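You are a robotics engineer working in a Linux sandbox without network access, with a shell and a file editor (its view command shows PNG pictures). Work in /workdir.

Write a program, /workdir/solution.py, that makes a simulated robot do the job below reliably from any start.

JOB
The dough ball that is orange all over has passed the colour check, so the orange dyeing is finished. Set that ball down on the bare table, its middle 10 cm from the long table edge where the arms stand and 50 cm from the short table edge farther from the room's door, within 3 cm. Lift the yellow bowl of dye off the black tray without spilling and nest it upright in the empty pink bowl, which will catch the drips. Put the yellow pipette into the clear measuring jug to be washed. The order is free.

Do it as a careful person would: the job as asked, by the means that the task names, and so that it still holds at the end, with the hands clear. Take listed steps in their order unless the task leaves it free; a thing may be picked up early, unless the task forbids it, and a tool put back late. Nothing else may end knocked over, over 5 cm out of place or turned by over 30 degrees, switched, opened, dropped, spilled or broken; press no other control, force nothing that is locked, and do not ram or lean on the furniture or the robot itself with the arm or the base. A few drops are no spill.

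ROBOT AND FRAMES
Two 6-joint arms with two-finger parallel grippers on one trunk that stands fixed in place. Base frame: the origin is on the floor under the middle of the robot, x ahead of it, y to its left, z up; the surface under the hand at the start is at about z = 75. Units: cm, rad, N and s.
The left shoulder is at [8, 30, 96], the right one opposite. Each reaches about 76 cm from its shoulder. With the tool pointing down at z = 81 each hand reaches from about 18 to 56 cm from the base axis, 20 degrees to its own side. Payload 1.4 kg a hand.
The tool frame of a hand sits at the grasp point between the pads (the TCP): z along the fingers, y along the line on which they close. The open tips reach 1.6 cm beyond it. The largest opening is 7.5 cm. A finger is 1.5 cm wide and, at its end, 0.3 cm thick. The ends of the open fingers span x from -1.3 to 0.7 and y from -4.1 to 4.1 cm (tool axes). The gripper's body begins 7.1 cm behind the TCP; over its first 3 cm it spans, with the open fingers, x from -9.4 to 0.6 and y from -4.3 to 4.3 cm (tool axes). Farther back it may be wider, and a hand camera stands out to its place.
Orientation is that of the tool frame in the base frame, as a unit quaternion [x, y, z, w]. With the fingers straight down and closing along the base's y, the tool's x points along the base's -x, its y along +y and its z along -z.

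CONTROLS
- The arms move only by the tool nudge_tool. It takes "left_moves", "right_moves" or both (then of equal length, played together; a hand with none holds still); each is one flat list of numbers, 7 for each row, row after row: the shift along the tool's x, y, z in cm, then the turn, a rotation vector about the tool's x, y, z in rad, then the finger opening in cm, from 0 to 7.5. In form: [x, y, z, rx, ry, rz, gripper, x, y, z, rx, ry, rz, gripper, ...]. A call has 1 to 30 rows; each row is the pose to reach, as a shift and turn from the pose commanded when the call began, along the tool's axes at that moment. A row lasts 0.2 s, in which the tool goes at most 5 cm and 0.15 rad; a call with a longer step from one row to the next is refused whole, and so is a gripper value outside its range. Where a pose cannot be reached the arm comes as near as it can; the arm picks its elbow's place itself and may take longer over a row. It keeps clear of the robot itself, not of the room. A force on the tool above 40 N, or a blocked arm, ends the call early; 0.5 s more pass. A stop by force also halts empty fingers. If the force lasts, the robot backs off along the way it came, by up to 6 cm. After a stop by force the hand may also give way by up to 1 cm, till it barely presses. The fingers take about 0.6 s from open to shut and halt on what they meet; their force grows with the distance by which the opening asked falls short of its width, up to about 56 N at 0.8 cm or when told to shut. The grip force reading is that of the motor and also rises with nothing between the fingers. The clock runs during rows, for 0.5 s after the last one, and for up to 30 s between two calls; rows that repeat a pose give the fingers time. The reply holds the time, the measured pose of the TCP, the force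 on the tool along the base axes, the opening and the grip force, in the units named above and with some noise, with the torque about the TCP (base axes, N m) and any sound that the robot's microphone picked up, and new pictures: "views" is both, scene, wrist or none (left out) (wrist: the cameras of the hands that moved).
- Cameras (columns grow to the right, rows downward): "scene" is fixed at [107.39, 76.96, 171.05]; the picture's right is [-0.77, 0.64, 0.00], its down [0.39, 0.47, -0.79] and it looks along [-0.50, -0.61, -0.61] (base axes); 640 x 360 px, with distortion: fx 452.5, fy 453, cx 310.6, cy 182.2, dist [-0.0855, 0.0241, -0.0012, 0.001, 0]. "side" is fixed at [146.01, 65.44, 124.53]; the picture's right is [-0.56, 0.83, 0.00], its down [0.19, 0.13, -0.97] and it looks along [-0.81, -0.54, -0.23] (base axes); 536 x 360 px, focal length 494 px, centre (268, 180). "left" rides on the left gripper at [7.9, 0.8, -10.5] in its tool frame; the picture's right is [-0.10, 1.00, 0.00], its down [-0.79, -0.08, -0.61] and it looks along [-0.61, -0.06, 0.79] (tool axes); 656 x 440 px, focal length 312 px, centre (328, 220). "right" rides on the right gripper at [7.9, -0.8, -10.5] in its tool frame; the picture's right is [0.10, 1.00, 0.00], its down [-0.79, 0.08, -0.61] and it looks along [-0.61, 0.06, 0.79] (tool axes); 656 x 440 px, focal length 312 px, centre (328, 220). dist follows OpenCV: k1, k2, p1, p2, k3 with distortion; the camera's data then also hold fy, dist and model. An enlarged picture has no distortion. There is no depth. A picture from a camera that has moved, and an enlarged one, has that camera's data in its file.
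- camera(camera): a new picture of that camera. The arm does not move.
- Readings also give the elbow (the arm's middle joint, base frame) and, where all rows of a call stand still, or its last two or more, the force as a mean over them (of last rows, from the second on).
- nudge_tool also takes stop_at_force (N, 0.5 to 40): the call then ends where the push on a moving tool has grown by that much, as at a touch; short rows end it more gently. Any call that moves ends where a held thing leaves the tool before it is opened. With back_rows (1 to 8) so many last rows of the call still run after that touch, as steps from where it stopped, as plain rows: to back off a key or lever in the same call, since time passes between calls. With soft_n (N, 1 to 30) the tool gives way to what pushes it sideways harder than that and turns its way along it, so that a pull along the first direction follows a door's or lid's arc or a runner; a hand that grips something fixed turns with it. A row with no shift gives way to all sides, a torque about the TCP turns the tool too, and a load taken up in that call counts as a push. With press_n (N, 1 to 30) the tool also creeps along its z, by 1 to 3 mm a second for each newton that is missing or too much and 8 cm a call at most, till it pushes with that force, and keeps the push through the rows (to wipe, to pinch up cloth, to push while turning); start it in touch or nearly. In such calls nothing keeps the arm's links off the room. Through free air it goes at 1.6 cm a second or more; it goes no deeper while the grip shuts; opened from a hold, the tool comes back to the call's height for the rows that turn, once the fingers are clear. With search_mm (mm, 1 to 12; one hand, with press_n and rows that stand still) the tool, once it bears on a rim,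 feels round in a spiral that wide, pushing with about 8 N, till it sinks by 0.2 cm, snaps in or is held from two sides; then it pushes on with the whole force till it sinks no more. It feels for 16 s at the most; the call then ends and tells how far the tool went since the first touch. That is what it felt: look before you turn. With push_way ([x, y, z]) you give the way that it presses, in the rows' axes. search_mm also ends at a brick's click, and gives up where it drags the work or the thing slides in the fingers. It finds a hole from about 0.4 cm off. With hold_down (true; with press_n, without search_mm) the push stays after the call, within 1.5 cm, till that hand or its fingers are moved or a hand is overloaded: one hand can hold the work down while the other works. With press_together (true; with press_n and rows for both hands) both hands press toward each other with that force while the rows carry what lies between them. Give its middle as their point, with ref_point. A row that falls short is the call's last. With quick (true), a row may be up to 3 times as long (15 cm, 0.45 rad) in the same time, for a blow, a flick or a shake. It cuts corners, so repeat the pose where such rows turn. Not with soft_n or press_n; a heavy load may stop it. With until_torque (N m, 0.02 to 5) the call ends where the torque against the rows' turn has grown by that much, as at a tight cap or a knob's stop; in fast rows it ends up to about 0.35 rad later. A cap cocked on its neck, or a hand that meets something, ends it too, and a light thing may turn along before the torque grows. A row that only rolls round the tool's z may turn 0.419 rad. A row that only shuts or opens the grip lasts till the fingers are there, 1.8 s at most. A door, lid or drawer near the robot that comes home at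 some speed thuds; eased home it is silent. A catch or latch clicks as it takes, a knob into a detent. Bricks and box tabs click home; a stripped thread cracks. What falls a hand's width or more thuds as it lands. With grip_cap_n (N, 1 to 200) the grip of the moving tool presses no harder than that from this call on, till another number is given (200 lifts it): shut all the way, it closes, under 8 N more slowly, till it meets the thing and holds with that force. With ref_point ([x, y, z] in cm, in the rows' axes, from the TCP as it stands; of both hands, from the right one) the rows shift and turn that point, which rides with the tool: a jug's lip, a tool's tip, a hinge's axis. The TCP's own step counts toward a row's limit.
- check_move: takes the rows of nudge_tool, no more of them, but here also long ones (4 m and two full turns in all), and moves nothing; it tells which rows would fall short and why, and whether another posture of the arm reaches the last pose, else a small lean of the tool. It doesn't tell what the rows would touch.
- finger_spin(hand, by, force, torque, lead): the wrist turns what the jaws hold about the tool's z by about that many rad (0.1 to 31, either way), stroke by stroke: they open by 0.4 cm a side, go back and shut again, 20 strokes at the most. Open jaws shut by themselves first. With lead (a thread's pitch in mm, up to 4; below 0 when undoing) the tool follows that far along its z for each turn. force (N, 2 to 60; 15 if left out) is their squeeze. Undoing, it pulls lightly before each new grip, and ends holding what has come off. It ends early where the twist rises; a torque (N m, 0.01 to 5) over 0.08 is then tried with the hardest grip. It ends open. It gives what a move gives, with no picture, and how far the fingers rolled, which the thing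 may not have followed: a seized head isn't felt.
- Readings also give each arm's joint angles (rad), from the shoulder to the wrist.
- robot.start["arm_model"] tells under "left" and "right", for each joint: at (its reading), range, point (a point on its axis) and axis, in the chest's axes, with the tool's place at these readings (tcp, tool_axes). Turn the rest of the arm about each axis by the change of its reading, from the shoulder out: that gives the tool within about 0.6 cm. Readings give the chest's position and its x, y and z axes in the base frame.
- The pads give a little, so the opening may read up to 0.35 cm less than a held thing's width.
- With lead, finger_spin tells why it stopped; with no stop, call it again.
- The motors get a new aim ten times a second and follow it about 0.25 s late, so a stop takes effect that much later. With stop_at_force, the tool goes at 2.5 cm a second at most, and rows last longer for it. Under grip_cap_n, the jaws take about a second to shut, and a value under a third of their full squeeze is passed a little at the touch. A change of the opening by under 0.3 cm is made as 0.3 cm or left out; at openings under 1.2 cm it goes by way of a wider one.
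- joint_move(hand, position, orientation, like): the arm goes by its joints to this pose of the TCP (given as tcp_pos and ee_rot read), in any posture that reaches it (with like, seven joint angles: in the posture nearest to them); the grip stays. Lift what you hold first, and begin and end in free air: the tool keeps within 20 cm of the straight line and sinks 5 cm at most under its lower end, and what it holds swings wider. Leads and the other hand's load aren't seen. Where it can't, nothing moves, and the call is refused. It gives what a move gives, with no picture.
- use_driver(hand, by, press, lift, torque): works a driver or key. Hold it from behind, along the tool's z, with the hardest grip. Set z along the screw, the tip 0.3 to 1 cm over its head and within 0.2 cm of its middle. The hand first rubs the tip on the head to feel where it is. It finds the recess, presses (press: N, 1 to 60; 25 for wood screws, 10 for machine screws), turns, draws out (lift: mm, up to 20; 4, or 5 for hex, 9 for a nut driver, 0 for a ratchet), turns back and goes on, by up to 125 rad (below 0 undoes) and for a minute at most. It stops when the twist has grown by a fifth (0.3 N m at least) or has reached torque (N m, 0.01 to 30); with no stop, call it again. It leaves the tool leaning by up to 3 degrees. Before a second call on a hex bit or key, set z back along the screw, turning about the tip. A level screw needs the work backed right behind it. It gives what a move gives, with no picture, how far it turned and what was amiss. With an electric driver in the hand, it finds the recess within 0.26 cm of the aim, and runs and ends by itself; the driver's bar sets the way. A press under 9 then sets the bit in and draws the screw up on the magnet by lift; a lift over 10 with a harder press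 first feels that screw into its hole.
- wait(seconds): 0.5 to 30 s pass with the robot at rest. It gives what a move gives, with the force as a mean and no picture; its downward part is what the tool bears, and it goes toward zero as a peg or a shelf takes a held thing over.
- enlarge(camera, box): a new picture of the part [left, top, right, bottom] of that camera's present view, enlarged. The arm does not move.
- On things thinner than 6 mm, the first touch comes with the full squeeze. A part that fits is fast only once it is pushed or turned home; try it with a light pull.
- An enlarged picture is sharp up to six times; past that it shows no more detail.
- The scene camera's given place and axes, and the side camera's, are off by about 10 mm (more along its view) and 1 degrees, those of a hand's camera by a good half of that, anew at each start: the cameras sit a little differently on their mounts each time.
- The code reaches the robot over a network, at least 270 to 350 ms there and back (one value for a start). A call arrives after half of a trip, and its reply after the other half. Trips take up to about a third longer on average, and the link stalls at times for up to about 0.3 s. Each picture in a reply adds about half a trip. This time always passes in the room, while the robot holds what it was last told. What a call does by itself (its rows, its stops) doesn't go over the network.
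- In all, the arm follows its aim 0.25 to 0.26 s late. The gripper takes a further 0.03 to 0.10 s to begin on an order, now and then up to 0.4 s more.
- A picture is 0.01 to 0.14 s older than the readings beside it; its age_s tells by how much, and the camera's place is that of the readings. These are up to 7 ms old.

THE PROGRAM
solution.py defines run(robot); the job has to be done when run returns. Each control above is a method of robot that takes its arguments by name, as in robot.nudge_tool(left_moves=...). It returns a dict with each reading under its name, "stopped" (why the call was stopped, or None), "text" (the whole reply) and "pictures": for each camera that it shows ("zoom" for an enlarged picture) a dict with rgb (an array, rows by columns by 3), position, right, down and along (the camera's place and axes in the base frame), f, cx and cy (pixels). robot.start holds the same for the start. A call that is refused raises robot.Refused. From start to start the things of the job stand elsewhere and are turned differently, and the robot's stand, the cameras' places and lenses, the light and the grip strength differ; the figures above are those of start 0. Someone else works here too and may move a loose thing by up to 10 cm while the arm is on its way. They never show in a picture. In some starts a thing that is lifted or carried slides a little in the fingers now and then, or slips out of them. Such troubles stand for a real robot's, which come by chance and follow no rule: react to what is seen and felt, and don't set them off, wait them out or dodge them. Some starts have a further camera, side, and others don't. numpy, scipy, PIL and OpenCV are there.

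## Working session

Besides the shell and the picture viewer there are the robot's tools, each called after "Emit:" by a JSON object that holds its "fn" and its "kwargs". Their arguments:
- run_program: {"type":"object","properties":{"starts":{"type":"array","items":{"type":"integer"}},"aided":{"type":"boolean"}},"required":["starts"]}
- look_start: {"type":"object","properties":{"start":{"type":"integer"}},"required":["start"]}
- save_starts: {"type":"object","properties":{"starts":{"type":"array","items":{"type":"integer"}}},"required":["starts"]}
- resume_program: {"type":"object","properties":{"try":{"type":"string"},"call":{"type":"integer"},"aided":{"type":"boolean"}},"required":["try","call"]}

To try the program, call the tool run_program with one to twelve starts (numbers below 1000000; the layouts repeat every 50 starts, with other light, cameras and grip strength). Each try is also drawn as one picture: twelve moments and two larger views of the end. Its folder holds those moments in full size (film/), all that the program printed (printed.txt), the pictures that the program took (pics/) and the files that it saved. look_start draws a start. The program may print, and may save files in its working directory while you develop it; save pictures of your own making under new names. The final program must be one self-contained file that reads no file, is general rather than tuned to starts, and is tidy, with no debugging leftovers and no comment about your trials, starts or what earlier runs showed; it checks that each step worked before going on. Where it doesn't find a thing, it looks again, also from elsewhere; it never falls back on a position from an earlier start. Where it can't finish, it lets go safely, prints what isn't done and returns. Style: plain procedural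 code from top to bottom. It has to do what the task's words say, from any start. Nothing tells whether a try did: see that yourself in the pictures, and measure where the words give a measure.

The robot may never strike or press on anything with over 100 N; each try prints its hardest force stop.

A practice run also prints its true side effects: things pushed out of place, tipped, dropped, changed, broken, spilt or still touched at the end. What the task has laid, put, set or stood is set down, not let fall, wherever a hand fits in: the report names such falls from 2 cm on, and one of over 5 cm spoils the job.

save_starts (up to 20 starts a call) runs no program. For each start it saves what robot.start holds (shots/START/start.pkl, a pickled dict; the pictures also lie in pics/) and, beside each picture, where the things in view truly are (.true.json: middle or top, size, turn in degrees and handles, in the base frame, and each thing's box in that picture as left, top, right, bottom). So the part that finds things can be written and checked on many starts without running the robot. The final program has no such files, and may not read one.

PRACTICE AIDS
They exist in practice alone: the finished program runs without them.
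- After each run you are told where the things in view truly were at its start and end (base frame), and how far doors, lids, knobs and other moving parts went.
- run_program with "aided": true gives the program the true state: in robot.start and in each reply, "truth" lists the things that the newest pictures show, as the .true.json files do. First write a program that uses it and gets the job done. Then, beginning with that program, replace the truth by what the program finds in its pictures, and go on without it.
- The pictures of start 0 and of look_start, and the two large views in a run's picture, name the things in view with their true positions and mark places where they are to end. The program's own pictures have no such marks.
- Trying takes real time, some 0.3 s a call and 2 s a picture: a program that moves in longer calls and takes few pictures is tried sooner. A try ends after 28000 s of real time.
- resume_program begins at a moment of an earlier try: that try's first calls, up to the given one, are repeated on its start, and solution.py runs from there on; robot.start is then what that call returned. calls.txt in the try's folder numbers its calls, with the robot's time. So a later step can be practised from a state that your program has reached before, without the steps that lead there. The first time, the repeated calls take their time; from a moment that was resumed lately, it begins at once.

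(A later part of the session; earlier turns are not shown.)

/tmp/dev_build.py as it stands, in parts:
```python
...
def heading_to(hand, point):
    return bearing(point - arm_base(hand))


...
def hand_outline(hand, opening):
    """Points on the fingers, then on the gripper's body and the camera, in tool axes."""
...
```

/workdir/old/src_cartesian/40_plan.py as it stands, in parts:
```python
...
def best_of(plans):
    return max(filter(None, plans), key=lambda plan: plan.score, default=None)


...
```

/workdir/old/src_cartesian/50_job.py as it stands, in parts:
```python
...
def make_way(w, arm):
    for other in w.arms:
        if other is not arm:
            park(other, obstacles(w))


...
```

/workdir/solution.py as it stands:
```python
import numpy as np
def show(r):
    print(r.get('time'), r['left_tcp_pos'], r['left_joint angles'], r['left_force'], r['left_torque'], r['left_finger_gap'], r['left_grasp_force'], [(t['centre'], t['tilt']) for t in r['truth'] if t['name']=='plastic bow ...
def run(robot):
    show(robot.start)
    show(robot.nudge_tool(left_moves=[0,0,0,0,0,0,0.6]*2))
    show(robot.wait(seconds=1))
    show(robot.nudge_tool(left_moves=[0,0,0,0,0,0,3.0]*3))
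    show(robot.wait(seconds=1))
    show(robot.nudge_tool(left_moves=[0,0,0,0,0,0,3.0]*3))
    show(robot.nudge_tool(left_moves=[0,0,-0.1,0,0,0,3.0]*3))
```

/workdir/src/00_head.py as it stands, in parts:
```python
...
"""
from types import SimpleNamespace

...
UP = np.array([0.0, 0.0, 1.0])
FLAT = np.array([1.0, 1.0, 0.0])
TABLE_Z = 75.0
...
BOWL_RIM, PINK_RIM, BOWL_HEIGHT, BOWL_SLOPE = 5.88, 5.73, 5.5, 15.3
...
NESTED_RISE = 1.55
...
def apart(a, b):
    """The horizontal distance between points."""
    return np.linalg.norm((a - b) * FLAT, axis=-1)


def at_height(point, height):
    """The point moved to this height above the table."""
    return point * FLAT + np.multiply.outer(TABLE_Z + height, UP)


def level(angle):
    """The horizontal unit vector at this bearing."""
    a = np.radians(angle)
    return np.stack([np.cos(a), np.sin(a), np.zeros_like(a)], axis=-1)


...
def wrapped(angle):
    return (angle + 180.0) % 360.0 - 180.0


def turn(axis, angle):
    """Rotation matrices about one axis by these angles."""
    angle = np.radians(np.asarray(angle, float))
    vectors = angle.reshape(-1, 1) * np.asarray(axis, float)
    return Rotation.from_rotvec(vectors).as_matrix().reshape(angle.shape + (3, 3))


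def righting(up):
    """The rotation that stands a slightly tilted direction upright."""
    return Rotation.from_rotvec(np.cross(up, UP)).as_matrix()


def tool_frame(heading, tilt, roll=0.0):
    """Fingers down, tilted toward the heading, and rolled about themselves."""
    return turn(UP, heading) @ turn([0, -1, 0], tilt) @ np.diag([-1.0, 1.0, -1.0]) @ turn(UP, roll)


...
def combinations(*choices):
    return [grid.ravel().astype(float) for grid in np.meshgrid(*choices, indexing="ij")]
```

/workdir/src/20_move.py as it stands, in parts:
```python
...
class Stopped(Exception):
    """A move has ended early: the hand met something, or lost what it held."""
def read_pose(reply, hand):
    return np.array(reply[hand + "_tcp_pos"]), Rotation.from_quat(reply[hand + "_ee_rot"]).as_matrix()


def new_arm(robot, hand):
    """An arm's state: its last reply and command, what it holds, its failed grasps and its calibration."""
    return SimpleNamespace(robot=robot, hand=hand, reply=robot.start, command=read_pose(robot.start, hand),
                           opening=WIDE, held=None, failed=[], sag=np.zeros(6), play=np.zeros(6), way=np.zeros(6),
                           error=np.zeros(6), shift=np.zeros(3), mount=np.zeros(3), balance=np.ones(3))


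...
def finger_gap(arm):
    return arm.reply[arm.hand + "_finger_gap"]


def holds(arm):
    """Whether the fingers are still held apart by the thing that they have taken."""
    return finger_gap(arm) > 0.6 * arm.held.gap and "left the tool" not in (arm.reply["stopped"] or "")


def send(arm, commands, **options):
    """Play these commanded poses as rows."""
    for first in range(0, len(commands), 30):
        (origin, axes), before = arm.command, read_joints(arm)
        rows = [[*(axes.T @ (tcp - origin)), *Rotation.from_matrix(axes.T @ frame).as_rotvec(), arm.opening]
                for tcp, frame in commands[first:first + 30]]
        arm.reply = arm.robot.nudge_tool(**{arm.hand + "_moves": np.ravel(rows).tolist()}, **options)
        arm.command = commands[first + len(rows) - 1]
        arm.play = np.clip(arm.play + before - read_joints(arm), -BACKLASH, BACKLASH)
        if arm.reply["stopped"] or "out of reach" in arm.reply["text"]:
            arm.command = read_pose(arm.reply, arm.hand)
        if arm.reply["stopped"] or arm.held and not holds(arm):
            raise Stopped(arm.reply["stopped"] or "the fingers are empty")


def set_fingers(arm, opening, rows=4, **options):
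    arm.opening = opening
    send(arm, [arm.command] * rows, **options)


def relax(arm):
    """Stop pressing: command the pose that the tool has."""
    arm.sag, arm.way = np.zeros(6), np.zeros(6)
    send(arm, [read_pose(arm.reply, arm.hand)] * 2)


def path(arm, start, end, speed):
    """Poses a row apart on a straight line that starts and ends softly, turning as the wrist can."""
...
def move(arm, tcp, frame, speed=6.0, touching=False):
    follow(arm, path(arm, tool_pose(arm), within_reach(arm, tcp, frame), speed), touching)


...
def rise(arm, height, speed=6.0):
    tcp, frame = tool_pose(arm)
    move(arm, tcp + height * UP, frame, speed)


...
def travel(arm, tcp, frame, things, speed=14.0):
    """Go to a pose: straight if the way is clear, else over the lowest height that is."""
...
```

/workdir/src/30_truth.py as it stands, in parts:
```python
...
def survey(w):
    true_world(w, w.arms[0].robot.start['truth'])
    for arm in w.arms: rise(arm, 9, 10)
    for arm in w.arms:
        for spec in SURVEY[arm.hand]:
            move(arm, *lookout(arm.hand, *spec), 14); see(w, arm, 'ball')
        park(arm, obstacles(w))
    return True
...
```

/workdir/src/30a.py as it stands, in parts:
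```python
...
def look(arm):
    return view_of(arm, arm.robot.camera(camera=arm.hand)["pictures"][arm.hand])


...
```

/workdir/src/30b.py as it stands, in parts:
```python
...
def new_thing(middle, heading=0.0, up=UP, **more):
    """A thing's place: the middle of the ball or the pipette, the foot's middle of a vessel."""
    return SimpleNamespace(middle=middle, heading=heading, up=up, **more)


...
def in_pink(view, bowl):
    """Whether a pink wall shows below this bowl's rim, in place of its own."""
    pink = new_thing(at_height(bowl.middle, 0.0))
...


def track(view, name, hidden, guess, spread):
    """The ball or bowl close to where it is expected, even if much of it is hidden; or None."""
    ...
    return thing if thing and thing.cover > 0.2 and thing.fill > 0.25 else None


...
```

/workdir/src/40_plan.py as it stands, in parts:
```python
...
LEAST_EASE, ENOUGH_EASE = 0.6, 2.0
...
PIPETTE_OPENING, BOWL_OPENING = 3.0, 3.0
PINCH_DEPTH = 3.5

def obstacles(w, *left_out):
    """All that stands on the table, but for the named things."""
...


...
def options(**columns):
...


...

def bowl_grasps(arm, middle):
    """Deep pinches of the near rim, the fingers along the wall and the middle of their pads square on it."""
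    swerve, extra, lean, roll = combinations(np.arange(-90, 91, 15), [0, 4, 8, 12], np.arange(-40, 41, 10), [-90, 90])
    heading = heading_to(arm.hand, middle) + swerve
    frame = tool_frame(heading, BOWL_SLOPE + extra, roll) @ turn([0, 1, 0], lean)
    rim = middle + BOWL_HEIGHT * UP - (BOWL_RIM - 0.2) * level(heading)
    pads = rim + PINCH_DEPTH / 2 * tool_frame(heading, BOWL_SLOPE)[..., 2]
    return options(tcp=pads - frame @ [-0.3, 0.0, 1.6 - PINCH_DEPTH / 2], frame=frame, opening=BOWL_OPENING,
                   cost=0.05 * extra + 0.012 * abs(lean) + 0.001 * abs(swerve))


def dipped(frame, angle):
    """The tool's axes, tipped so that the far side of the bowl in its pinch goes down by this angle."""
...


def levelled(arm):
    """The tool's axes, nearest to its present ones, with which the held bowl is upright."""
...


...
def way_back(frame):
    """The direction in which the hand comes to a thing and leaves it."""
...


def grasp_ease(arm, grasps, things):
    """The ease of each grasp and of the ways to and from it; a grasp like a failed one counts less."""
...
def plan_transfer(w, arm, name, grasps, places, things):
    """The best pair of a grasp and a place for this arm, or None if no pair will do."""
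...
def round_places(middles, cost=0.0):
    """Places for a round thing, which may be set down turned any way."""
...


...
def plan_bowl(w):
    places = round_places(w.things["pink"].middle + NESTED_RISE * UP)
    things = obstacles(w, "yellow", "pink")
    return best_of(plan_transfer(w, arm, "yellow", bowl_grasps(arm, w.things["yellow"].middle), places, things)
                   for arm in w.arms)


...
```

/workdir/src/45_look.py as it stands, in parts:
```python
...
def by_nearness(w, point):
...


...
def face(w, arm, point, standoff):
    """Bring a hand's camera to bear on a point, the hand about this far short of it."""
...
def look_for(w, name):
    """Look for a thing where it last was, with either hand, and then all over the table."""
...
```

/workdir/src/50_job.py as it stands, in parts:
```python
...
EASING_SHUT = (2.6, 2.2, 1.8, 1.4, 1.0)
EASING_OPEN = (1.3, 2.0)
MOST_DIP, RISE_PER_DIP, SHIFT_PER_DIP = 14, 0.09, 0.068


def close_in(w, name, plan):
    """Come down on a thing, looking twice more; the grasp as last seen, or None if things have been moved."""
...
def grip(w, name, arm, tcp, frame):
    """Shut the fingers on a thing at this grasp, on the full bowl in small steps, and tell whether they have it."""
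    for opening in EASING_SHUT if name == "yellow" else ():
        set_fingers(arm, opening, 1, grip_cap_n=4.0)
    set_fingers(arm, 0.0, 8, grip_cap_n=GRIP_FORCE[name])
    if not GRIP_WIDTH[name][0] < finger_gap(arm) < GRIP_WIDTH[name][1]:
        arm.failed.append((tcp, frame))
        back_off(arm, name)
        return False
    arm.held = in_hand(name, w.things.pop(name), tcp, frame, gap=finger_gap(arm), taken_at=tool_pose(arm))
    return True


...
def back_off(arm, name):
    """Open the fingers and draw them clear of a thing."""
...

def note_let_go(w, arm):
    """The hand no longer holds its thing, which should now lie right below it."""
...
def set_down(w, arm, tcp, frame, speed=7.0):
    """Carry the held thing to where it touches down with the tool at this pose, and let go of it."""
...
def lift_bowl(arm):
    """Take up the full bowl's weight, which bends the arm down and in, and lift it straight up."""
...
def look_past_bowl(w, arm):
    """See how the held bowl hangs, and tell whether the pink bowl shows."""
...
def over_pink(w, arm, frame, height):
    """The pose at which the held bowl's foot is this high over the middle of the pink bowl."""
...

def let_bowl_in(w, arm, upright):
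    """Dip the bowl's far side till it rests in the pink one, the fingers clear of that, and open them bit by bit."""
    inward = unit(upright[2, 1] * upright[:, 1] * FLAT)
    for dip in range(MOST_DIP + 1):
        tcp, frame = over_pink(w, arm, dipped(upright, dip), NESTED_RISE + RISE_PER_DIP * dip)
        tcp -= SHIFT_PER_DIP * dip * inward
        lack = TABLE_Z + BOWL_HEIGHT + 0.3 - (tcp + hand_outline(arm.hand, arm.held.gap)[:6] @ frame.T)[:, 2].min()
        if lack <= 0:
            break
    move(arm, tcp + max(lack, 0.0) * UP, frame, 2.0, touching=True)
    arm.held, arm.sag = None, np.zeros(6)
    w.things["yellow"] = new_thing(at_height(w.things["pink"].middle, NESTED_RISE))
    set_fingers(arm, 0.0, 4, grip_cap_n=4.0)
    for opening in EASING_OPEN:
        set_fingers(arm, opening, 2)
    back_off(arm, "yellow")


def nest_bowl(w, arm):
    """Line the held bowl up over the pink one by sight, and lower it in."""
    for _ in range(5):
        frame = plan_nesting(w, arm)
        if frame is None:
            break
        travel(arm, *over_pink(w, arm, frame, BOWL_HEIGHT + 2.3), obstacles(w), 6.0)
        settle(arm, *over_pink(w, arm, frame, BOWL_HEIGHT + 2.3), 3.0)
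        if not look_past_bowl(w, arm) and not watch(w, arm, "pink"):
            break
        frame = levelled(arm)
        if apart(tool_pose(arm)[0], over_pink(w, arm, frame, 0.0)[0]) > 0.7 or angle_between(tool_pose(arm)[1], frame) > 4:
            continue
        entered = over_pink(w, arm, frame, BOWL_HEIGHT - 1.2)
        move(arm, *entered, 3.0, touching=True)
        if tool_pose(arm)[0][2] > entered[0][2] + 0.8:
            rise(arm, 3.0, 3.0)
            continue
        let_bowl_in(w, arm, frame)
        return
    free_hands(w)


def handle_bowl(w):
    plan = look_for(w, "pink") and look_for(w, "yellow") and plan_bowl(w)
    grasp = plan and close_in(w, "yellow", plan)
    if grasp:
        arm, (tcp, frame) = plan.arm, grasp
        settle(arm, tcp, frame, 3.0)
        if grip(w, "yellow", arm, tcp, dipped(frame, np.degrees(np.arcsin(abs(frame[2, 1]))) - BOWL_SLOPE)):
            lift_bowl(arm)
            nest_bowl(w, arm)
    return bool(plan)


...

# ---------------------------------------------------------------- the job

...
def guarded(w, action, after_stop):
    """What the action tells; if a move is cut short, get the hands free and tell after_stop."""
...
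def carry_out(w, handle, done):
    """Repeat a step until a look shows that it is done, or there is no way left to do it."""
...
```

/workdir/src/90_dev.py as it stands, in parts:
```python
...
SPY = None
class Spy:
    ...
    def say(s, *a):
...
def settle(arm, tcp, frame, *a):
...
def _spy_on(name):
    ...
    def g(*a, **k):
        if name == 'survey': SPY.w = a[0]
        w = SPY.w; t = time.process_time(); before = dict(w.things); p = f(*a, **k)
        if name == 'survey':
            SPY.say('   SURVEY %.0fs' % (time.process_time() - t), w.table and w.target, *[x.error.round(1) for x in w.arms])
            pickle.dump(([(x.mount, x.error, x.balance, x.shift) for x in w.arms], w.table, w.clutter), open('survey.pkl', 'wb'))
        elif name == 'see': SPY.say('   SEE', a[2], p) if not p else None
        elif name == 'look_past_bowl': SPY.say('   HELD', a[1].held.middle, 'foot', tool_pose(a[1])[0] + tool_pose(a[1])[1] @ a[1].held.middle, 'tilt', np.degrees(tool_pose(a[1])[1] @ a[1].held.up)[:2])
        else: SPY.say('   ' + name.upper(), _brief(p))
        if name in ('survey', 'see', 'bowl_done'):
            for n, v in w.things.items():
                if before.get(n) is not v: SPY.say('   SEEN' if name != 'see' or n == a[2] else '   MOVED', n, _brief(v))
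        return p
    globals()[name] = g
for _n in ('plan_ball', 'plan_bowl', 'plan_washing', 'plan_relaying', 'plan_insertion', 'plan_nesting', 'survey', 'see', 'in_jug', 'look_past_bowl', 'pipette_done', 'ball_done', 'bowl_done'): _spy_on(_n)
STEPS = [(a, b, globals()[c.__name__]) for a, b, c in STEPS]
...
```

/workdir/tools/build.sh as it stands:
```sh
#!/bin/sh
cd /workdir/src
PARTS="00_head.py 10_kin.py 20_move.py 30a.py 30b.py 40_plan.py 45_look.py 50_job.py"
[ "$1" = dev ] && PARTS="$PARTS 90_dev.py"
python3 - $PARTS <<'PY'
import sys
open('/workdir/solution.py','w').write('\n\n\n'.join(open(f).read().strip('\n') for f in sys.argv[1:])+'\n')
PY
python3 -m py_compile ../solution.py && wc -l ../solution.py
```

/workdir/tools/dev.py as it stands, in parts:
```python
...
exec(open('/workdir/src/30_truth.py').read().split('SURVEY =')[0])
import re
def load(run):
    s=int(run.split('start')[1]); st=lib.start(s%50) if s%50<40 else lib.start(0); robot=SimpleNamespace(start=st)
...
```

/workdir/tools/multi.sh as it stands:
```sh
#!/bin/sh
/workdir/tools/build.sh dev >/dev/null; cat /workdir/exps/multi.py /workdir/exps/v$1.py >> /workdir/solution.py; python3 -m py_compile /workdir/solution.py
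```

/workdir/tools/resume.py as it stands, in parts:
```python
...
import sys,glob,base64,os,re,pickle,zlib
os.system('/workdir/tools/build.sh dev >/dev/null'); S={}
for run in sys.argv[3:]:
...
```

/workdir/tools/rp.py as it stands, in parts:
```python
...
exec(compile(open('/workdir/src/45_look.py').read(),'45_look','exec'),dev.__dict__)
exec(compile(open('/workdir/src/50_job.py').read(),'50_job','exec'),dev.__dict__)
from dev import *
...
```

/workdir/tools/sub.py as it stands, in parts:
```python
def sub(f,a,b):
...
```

```bash
cd /workdir; cat tools/sub.py; mkdir -p old/v032; cp src/*.py old/v032/; cat > /tmp/e.py <<'E'
import sys; sys.path.insert(0,'/workdir/tools')
from sub import sub
sub('00_head.py','from types import','import re\nfrom types import')
sub('20_move.py','''        if arm.reply["stopped"] or "out of reach" in arm.reply["text"]:
            arm.command = read_pose(arm.reply, arm.hand)
        if arm.reply["stopped"] or arm.held and not holds(arm):
            raise Stopped(arm.reply["stopped"] or "the fingers are empty")
''','''        fell_short = any(float(cm) > 0.5 for cm in re.findall(r"short by ([\\d.]+) cm", arm.reply["text"]))
        if arm.reply["stopped"] or fell_short:
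            arm.command = read_pose(arm.reply, arm.hand)
            raise Stopped(arm.reply["stopped"] or "the pose is out of reach")
        if arm.held and not holds(arm):
            raise Stopped("the fingers are empty")
''')
sub('40_plan.py','PINCH_DEPTH = 3.5','DEEP_PINCH, RIM_PINCH = 3.5, 1.0')
sub('40_plan.py','''def bowl_grasps(arm, middle):
    """Deep pinches of the near rim, the fingers along the wall and the middle of their pads square on it."""
    swerve, extra, lean, roll = combinations(np.arange(-90, 91, 15), [0, 4, 8, 12], np.arange(-40, 41, 10), [-90, 90])
    heading = heading_to(arm.hand, middle) + swerve
    frame = tool_frame(heading, BOWL_SLOPE + extra, roll) @ turn([0, 1, 0], lean)
    rim = middle + BOWL_HEIGHT * UP - (BOWL_RIM - 0.2) * level(heading)
    pads = rim + PINCH_DEPTH / 2 * tool_frame(heading, BOWL_SLOPE)[..., 2]
    return options(tcp=pads - frame @ [-0.3, 0.0, 1.6 - PINCH_DEPTH / 2], frame=frame, opening=BOWL_OPENING,
                   cost=0.05 * extra + 0.012 * abs(lean) + 0.001 * abs(swerve))
''','''def bowl_grasps(arm, middle, depth, up=UP):
    """Pinches of the near rim, this deep, the fingers along the wall and the middle of their pads square on it."""
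    swerve, extra, lean, roll = combinations(np.arange(-90, 91, 15), [0, 4, 8, 12], np.arange(-40, 41, 10), [-90, 90])
    heading = heading_to(arm.hand, middle) + swerve
    frame = tool_frame(heading, BOWL_SLOPE + extra, roll) @ turn([0, 1, 0], lean)
    pads = BOWL_HEIGHT * UP - (BOWL_RIM - 0.2) * level(heading) + depth / 2 * tool_frame(heading, BOWL_SLOPE)[..., 2]
    tcp = pads - frame @ [-0.3, 0.0, 1.6 - depth / 2]
    return options(tcp=middle + tcp @ righting(up), frame=righting(up).T @ frame, opening=BOWL_OPENING,
                   cost=0.05 * extra + 0.012 * abs(lean) + 0.001 * abs(swerve))


def straightening_grasps(w, arm):
    """Pinches of the very rim of the bowl that leans in the pink one, and the same once it stands upright."""
    bowl = w.things["yellow"]
    return (bowl_grasps(arm, bowl.middle, RIM_PINCH, bowl.up),
            bowl_grasps(arm, at_height(w.things["pink"].middle, NESTED_RISE), RIM_PINCH))
''')
sub('40_plan.py','''    return best_of(plan_transfer(w, arm, "yellow", bowl_grasps(arm, w.things["yellow"].middle), places, things)
                   for arm in w.arms)
''','''    return best_of(plan_transfer(w, arm, "yellow", bowl_grasps(arm, w.things["yellow"].middle, DEEP_PINCH), places, things)
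                   for arm in w.arms)


def plan_straightening(w, arm):
    """Which of the straightening grasps suits this arm best, on the high side of the rim; or None."""
    leaning, upright = straightening_grasps(w, arm)
    ease = np.minimum(*(grasp_ease(arm, grasps, obstacles(w, "yellow", "pink")) for grasps in (leaning, upright)))
    drop = (leaning.tcp - upright.tcp)[:, 2]
    score = np.where(ease < LEAST_EASE, -np.inf, ease - leaning.cost + 3.0 * drop)
    return SimpleNamespace(arm=arm, index=np.argmax(score), score=score.max()) if ease.max() >= LEAST_EASE else None
''')
sub('50_job.py','''EASING_OPEN = (1.3, 2.0)
MOST_DIP, RISE_PER_DIP, SHIFT_PER_DIP = 14, 0.09, 0.068
''','''LIGHT_GRIP = 4.0
MOST_DIP, RISE_PER_DIP, PIVOT_HEIGHT = 15, 0.09, 3.8
''')
sub('50_job.py','set_fingers(arm, opening, 1, grip_cap_n=4.0)','set_fingers(arm, opening, 1, grip_cap_n=LIGHT_GRIP)')
s=open('/workdir/src/50_job.py').read()
a=s.index('def let_bowl_in'); b=s.index('def nest_bowl')
s=s[:a]+'''def let_bowl_in(w, arm, upright):
    """Dip the bowl's far side till it rests in the pink one with the fingers clear of that, and let go."""
    for dip in range(MOST_DIP + 1):
        tcp, frame = over_pink(w, arm, dipped(upright, dip), NESTED_RISE + RISE_PER_DIP * dip)
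        tcp -= PIVOT_HEIGHT * (frame @ arm.held.up) * FLAT
        if (tcp + hand_outline(arm.hand, arm.held.gap)[:6] @ frame.T)[:, 2].min() > TABLE_Z + BOWL_HEIGHT + 0.3:
            break
    move(arm, tcp, frame, 2.0, touching=True)
    unloading = -0.6 * arm.sag
    move(arm, tcp - 0.3 * UP + unloading[:3], Rotation.from_rotvec(unloading[3:]).as_matrix() @ frame, 1.5, touching=True)
    arm.held, arm.sag = None, np.zeros(6)
    w.things["yellow"] = new_thing(at_height(w.things["pink"].middle, NESTED_RISE))
    set_fingers(arm, 0.0, 4, grip_cap_n=LIGHT_GRIP)
    set_fingers(arm, finger_gap(arm) + 0.15, 2)
    back_off(arm, "yellow")


'''+s[b:]
a=s.index('def handle_bowl'); b=s.index('# ---------------------------------------------------------------- the job')
s=s[:a]+'''def see_in_pink(w, view):
    """Note how the yellow bowl stands or leans in the pink one, and tell whether it shows there."""
    bowl = track(view, "yellow", view.hidden, at_height(w.things["yellow"].middle, NESTED_RISE), (2.0, 0.7, 10.0))
    if not (bowl and in_pink(view, bowl)):
        return False
    w.things.update(yellow=bowl, pink=new_thing(at_height(bowl.middle + PIVOT_HEIGHT * bowl.up, 0.0)))
    return True


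def bowl_in_pink(w):
    yellow, pink = w.things.get("yellow"), w.things.get("pink")
    for arm in by_nearness(w, pink.middle) if yellow and pink and apart(yellow.middle, pink.middle) < BOWL_RIM else []:
        make_way(w, arm)
        face(w, arm, yellow.middle, NEAR)
        if see_in_pink(w, look(arm)):
            return True
    return False


def straighten_bowl(w):
    """Take the leaning bowl lightly by the high side of its rim, and bring that down till it is upright."""
    plan = best_of(plan_straightening(w, arm) for arm in w.arms)
    if plan is None:
        return False
    arm, i = plan.arm, plan.index
    leaning, upright = straightening_grasps(w, arm)
    make_way(w, arm)
    arm.opening = BOWL_OPENING
    travel(arm, leaning.tcp[i] + 4.0 * way_back(leaning.frame[i]), leaning.frame[i], obstacles(w), 8.0)
    if see_in_pink(w, look(arm)):
        leaning, upright = straightening_grasps(w, arm)
    settle(arm, leaning.tcp[i], leaning.frame[i], 3.0)
    for opening in EASING_SHUT:
        set_fingers(arm, opening, 1, grip_cap_n=LIGHT_GRIP)
    set_fingers(arm, 0.0, 6, grip_cap_n=LIGHT_GRIP)
    move(arm, upright.tcp[i] - 0.2 * UP, upright.frame[i], 1.2, touching=True)
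    set_fingers(arm, finger_gap(arm) + 0.15, 2)
    back_off(arm, "yellow")
    return True


def handle_bowl(w):
    if bowl_in_pink(w):
        return straighten_bowl(w)
    plan = look_for(w, "pink") and look_for(w, "yellow") and plan_bowl(w)
    grasp = plan and close_in(w, "yellow", plan)
    if grasp:
        arm, (tcp, frame) = plan.arm, grasp
        settle(arm, tcp, frame, 3.0)
        if grip(w, "yellow", arm, tcp, dipped(frame, np.degrees(np.arcsin(abs(frame[2, 1]))) - BOWL_SLOPE)):
            lift_bowl(arm)
            nest_bowl(w, arm)
    return bool(plan)


def bowl_done(w):
    return bowl_in_pink(w) and w.things["yellow"].up[2] > np.cos(np.radians(3.5))


'''+s[b:]
open('/workdir/src/50_job.py','w').write(s)
sub('90_dev.py',"if name in ('survey', 'see', 'bowl_done'):","if name == 'see_in_pink': SPY.say('      lean', np.degrees(w.things['yellow'].up[:2]), 'centre', w.things['yellow'].middle + 2.75 * w.things['yellow'].up, 'pink', w.things['pink'].middle)\n        if name in ('survey', 'see'):")
sub('90_dev.py',"'ball_done', 'bowl_done'): _spy_on","'ball_done', 'bowl_done', 'see_in_pink', 'plan_straightening'): _spy_on")
E
python3 /tmp/e.py
cat > exps/multi.py <<'E'

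TRIALS = 5
def truth_pair():
    out = {}
    for t in SPY.last.get('truth', []):
        if t['name'] == 'plastic bowl' and t['centre'][1] < 55: out['Y' if t['size'][0] > 11.75 else 'P'] = (np.array(t['centre'], float), t['yaw'], t.get('tilt', 0))
    return out
_note = Spy.note
def note(s, r):
    s.last = r; _note(s, r)
Spy.note = note
def reporting(name):
    f = globals()[name]
    def g(w, *a):
        T0 = truth_pair(); r = f(w, *a); T2 = truth_pair()
        try: SPY.say('TRIAL', name, SPY.n, 'shift %.1f' % apart(T2['P'][0], T0['P'][0]), 'yaw %.0f' % wrapped(T2['P'][1] - T0['P'][1]), 'end %.1f t%d' % (T2['Y'][0][2], T2['Y'][2]))
        except KeyError: SPY.say('TRIAL', name, 'unseen')
        return r
    globals()[name] = g
reporting('let_bowl_in'); reporting('straighten_bowl')
def unnest(w, home):
    arm = w.arms[0]; make_way(w, arm)
    g = bowl_grasps(arm, at_height(w.things['yellow'].middle, NESTED_RISE), 1.35)
    plan = plan_transfer(w, arm, 'yellow', g, round_places(home), obstacles(w, 'yellow', 'pink'))
    if not plan: return False
    arm.opening = BOWL_OPENING
    travel(arm, plan.tcp + 4 * UP, plan.frame, obstacles(w)); settle(arm, plan.tcp, plan.frame, 3.0)
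    if not grip(w, 'yellow', arm, plan.tcp, plan.frame): return False
    lift_bowl(arm)
    if truth_pair()['P'][0][2] > 78.5:
        SPY.say('TRIAL stuck'); P, R = arm.held.taken_at; move(arm, P - 0.3 * UP, R, 2.0, touching=True); relax(arm); note_let_go(w, arm); back_off(arm, 'yellow'); return False
    rise(arm, 4.0, 3.0); look_past_bowl(w, arm)
    frame = turn(UP, plan.turn) @ levelled(arm)
    set_down(w, arm, home - frame @ arm.held.middle, frame, 6.0)
    return True
def _run(robot):
    w = SimpleNamespace(robot=robot, arms=[new_arm(robot, hand) for hand in SIDE], things={}, table=None, clutter=None, ball_set_down=False, bowl_dropped=False)
    survey(w)
    carry_out(w, handle_ball, ball_done)
    home = w.things['yellow'].middle.copy()
    for k in range(TRIALS):
        if not carry_out(w, handle_bowl, bowl_done) or w.bowl_dropped or k == TRIALS - 1: break
        if not guarded(w, lambda w: unnest(w, home), False): break
    SPY.say('TRIAL dropped' if w.bowl_dropped else 'TRIAL fin')
E
echo > exps/v0.py; python3 tools/resume.py let_bowl_in 1 032_start68 032_start75 032_start79
```

```text
def sub(f,a,b):
    f='/workdir/src/'+f; s=open(f).read(); assert s.count(a)==1,(f,a,s.count(a)); open(f,'w').write(s.replace(a,b))
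032_start68 call 144 417.1
032_start75 call 123 358.0
032_start79 call 101 290.9
335654
```

Emit:
{"fn": "resume_program", "kwargs": {"try": "032_start68", "call": 144, "aided": true}}

```text
start 68: the program ran to its end; ended at 516 s after 37 calls; force stops 0; side effects: none; picture: runs/040_start68/film.png
truly, at the start (base frame, cm): all-orange dough ball middle [68.0, 20.0, 77.7], turned 90.0 degrees; craft table middle [107.0, 20.0, 37.5], turned 90.0 degrees; plastic bowl middle [71.0, 9.0, 78.0], turned 90.0 degrees; plastic bowl middle [51.8, 26.4, 77.7], turned 83.0 degrees; yellow pipette middle [50.5, 10.7, 75.5], turned -77.0 degrees; measuring jug middle [70.5, -20.0, 82.2], turned 0.0 degrees; scrap of dried leaf middle [55.8, 18.2, 75.2], turned 90.0 degrees; dark dried chickpea middle [56.3, 9.8, 75.3], turned 90.0 degrees; dark dried chickpea middle [55.1, 7.9, 75.4], turned 90.0 degrees; yellow pipette bulb middle [52.1, 5.5, 75.7], slid to -0.0 (shut 0.0, open 0.6); steel mixing bowl middle [62.0, -54.0, 80.2], turned 90.0 degrees; dark dried chickpea middle [64.4, -4.1, 75.4], turned 90.0 degrees; orange-dotted dough ball middle [75.5, 22.0, 77.4], turned 90.0 degrees; dye bottle middle [52.5, 67.0, 80.8], turned 98.0 degrees; orange-flecked dough ball middle [77.5, 13.2, 77.4], turned 90.0 degrees; split dough ball middle [82.1, 28.1, 77.4], turned 90.0 degrees
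truly, at the end (base frame, cm): all-orange dough ball middle [55.3, -21.9, 77.4], turned 60.0 degrees; craft table middle [107.0, 20.0, 37.5], turned 90.0 degrees; plastic bowl middle [51.7, 26.3, 79.3], turned 86.0 degrees; plastic bowl middle [51.7, 26.3, 77.7], turned 86.0 degrees; yellow pipette middle [72.3, -19.3, 82.6], turned -169.0 degrees; measuring jug middle [70.5, -20.0, 82.2], turned 0.0 degrees; scrap of dried leaf middle [55.8, 18.2, 75.2], turned 90.0 degrees; dark dried chickpea middle [55.1, 7.9, 75.4], turned 90.0 degrees; steel mixing bowl middle [62.0, -54.0, 80.2], turned 90.0 degrees; lid middle [52.5, 67.0, 86.1], turned 98.0 degrees; orange-dotted dough ball middle [75.5, 22.0, 77.4], turned 90.0 degrees; dye bottle middle [52.5, 67.0, 80.8], turned 98.0 degrees
truly, parts that move: yellow pipette bulb slides from 0 (shut) to 6 (open) mm: -0 at the start, -0 to -0 on the way, -0 at the end; kitchen scale tare button slides from 0 (shut) to 2 (open) mm: -0 at the start, -0 to -0 on the way, -0 at the end
the pipette is not in the jug False
the orange ball is not at its place False
the yellow bowl is not nested in the pink one False
```

```bash
cd /workdir; cut -c1-170 runs/040_start68/log.txt | sed 's/<lambda>>//' | head -70
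```

```text
      TRUE all-orange dough ball [ 55.3 -21.9  77.4] 60.0 
      TRUE yellow [51.7 26.4 82.4] 86.0 
      TRUE pink [51.8 26.4 77.7] 83.0 
      TRUE yellow pipette [ 72.3 -19.3  82.6] -169.0 73
      TRUE measuring jug [ 70.5 -20.   82.2] 0.0 
   PLAN_BOWL resumed
145 424.0 l let_bowl_in>move 30 [50.1 30.7 82.2] D32.2 t39 r-21 F [-4  0 -2] gap 0.53 54.6  
      TRUE yellow [51.9 26.4 81.1] 86.0 13
146 425.7 l let_bowl_in>move 4 [50.2 30.7 82.2] D32.3 t39 r-21 F [-4  1 -1] gap 0.53 54.9  
         miss [ 0.  -0.1  0.3] 0.5 sag [ 1.1 -0.2  1.5]
147 429.0 l let_bowl_in>move 12 [49.8 31.  81.7] D32.1 t38 r-21 F [-4 -1  1] gap 0.53 55.6  
      TRUE yellow [51.6 26.5 80.5] 86.0 14
         miss [ 0.3 -0.1  0.9] 1.5 sag [ 1.1 -0.2  1.5]
148 430.6 l let_bowl_in>set_fingers 4 [49.8 31.  81.6] D32.1 t38 r-21 F [-3 -1  2] gap 0.56 8.1  
149 431.9 l let_bowl_in>set_fingers 2 [50.  31.  81.7] D32.1 t39 r-21 F [-1  0  2] gap 0.74 0.1  
150 433.9 l let_bowl_in>back_off>set_fingers 5 [49.9 31.2 81.6] D32.1 t38 r-21 F [-2  0  1] gap 3.04 0.0  
151 437.0 l let_bowl_in>back_off>move 11 [48.9 30.5 84.2] D31.9 t38 r-21 F [ 2  0 -1] gap 3.04 0.1  
152 439.9 l let_bowl_in>back_off>rise>move 10 [49.  30.5 89.4] D33.9 t38 r-21 F [ 0  0 -3] gap 3.04 0.1  
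153 446.0 l pipette_done>face>travel 26 [ 43.7   0.9 100.3] D49.8 t21 r4 F [-4  5 -3] gap 7.5 0.0  
154 None camera left pipette_done
   SEEN jug middle=[ 69.1 -20.3  75. ] score=0.46
   IN_JUG True
155 452.9 l pipette_done>make_way>park>travel 25 [30.7 38.8 98.7] D37.0 t8 r3 F [-2 -1  0] gap 7.5 0.0  
156 457.6 r pipette_done>face>travel 19 [ 53.6 -22.6  96.4] D50.9 t14 r-3 F [-7 -2 -3] gap 7.5 0.1  
157 None camera right pipette_done
   SEEN jug middle=[ 69.2 -19.9  75. ] score=0.82
   IN_JUG True
   PIPETTE_DONE True
158 461.6 r ball_done>look_for>face>travel 10 [ 41.4 -24.2  95.9] D40.6 t13 r-3 F [4 0 1] gap 7.5 0.0  
159 None camera right ball_done>look_for>see
   SEEN ball middle=[ 55.1  -21.97  77.57] cover=1.0 fill=0.88 score=0.88
   BALL_DONE True
160 466.1 r bowl_done>bowl_in_pink>make_way>park>travel 13 [ 30.3 -39.2  99. ] D36.3 t11 r-3 F [2 0 0] gap 7.5 0.0  
161 469.2 l bowl_done>bowl_in_pink>face>travel 11 [38.2 27.7 95.7] D38.8 t10 r4 F [-3  0 -1] gap 7.5 0.1  
162 None camera left bowl_done>bowl_in_pink
   SEE_IN_PINK True
      lean [  5.56 -11.88] centre [51.74 26.33 80.25] pink [51.84 26.12 75.  ]
   BOWL_DONE False
163 471.6 l handle_bowl>bowl_in_pink>face>travel 4 [37.6 27.9 95.9] D38.2 t11 r3 F [ 3 -2  1] gap 7.5 0.0  
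164 None camera left handle_bowl>bowl_in_pink
   SEE_IN_PINK True
      lean [  5.98 -11.95] centre [51.77 26.27 80.32] pink [51.88 26.05 75.  ]
   PLAN_STRAIGHTENING arm=left score=8.65
   PLAN_STRAIGHTENING None
165 476.5 l handle_bowl>straighten_bowl>travel 16 [48.7 30.6 88.7] D44.9 t7 r-21 F [-5  0  0] gap 3.01 0.2  
166 None camera left handle_bowl>straighten_bowl
   SEE_IN_PINK False
      lean [  5.98 -11.95] centre [51.77 26.27 80.32] pink [51.88 26.05 75.  ]
167 480.8 l handle_bowl>straighten_bowl>settle>settle>move 14 [49.  30.7 84.6] D43.8 t8 r-21 F [-3  0  1] gap 3.01 0.1  
         settled [-0.07 -0.03 -0.14] 0.3 at [49.12 30.45 84.69]
168 482.4 l handle_bowl>straighten_bowl>set_fingers 1 [49.1 30.7 84.3] D43.6 t8 r-21 F [2 1 1] gap 2.6 0.0  
169 483.6 l handle_bowl>straighten_bowl>set_fingers 1 [49.  30.7 84.3] D43.6 t8 r-21 F [-3  0  0] gap 2.2 0.0  
170 484.7 l handle_bowl>straighten_bowl>set_fingers 1 [49.1 30.7 84.3] D43.6 t8 r-21 F [1 0 1] gap 1.8 0.1  
171 486.2 l handle_bowl>straighten_bowl>set_fingers 1 [49.  30.6 84.4] D43.6 t8 r-21 F [-4  0  1] gap 1.4 0.0  
172 487.3 l handle_bowl>straighten_bowl>set_fingers 1 [49.  30.7 84.3] D43.6 t8 r-21 F [-1  0  1] gap 0.99 0.2  
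173 489.6 l handle_bowl>straighten_bowl>set_fingers 6 [48.9 30.7 84.4] D43.6 t8 r-21 F [0 0 1] gap 0.31 7.9  
      TRUE pink [51.8 26.1 77.8] 86.0 
174 496.4 l handle_bowl>straighten_bowl>move 30 [48.9 31.1 83. ] D41.8 t14 r-18 F [4 0 0] gap 0.31 5.0  
      TRUE yellow [51.7 26.2 79.8] 87.0 4
175 501.7 l handle_bowl>straighten_bowl>move 22 [48.8 31.3 82.2] D40.7 t18 r-17 F [3 0 0] gap 0.31 5.0  
      TRUE yellow [51.7 26.3 79.3] 86.0 
         miss [-0.1  0.  -0. ] 0.3 sag [0.1 0.  0.2]
176 503.5 l handle_bowl>straighten_bowl>set_fingers 2 [48.8 31.3 82.2] D40.7 t18 r-17 F [ 1  0 -1] gap 0.5 0.2  
177 505.5 l handle_bowl>straighten_bowl>back_off>set_fingers 5 [48.8 31.3 82.2] D40.7 t18 r-17 F [ 3  2 -2] gap 2.98 0.0  
178 508.6 l handle_bowl>straighten_bowl>back_off>move 11 [48.5 31.6 85.3] D41.1 t19 r-17 F [ 2  0 -2] gap 2.98 0.1  
179 511.5 l handle_bowl>straighten_bowl>back_off>rise>move 10 [48.4 31.6 90.2] D42.9 t19 r-17 F [ 0  0 -1] gap 2.98 0.1  
180 515.4 l bowl_done>bowl_in_pink>face>travel 15 [37.3 27.9 95.9] D38.2 t10 r4 F [4 1 0] gap 7.5 0.1  
181 None camera left bowl_done>bowl_in_pink
   SEE_IN_PINK True
      lean [ 0.13 -0.16] centre [51.5  26.12 79.34] pink [51.5  26.12 75.  ]
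```

```bash
cd /workdir; tools/multi.sh 0
```

```text
(no output)
```

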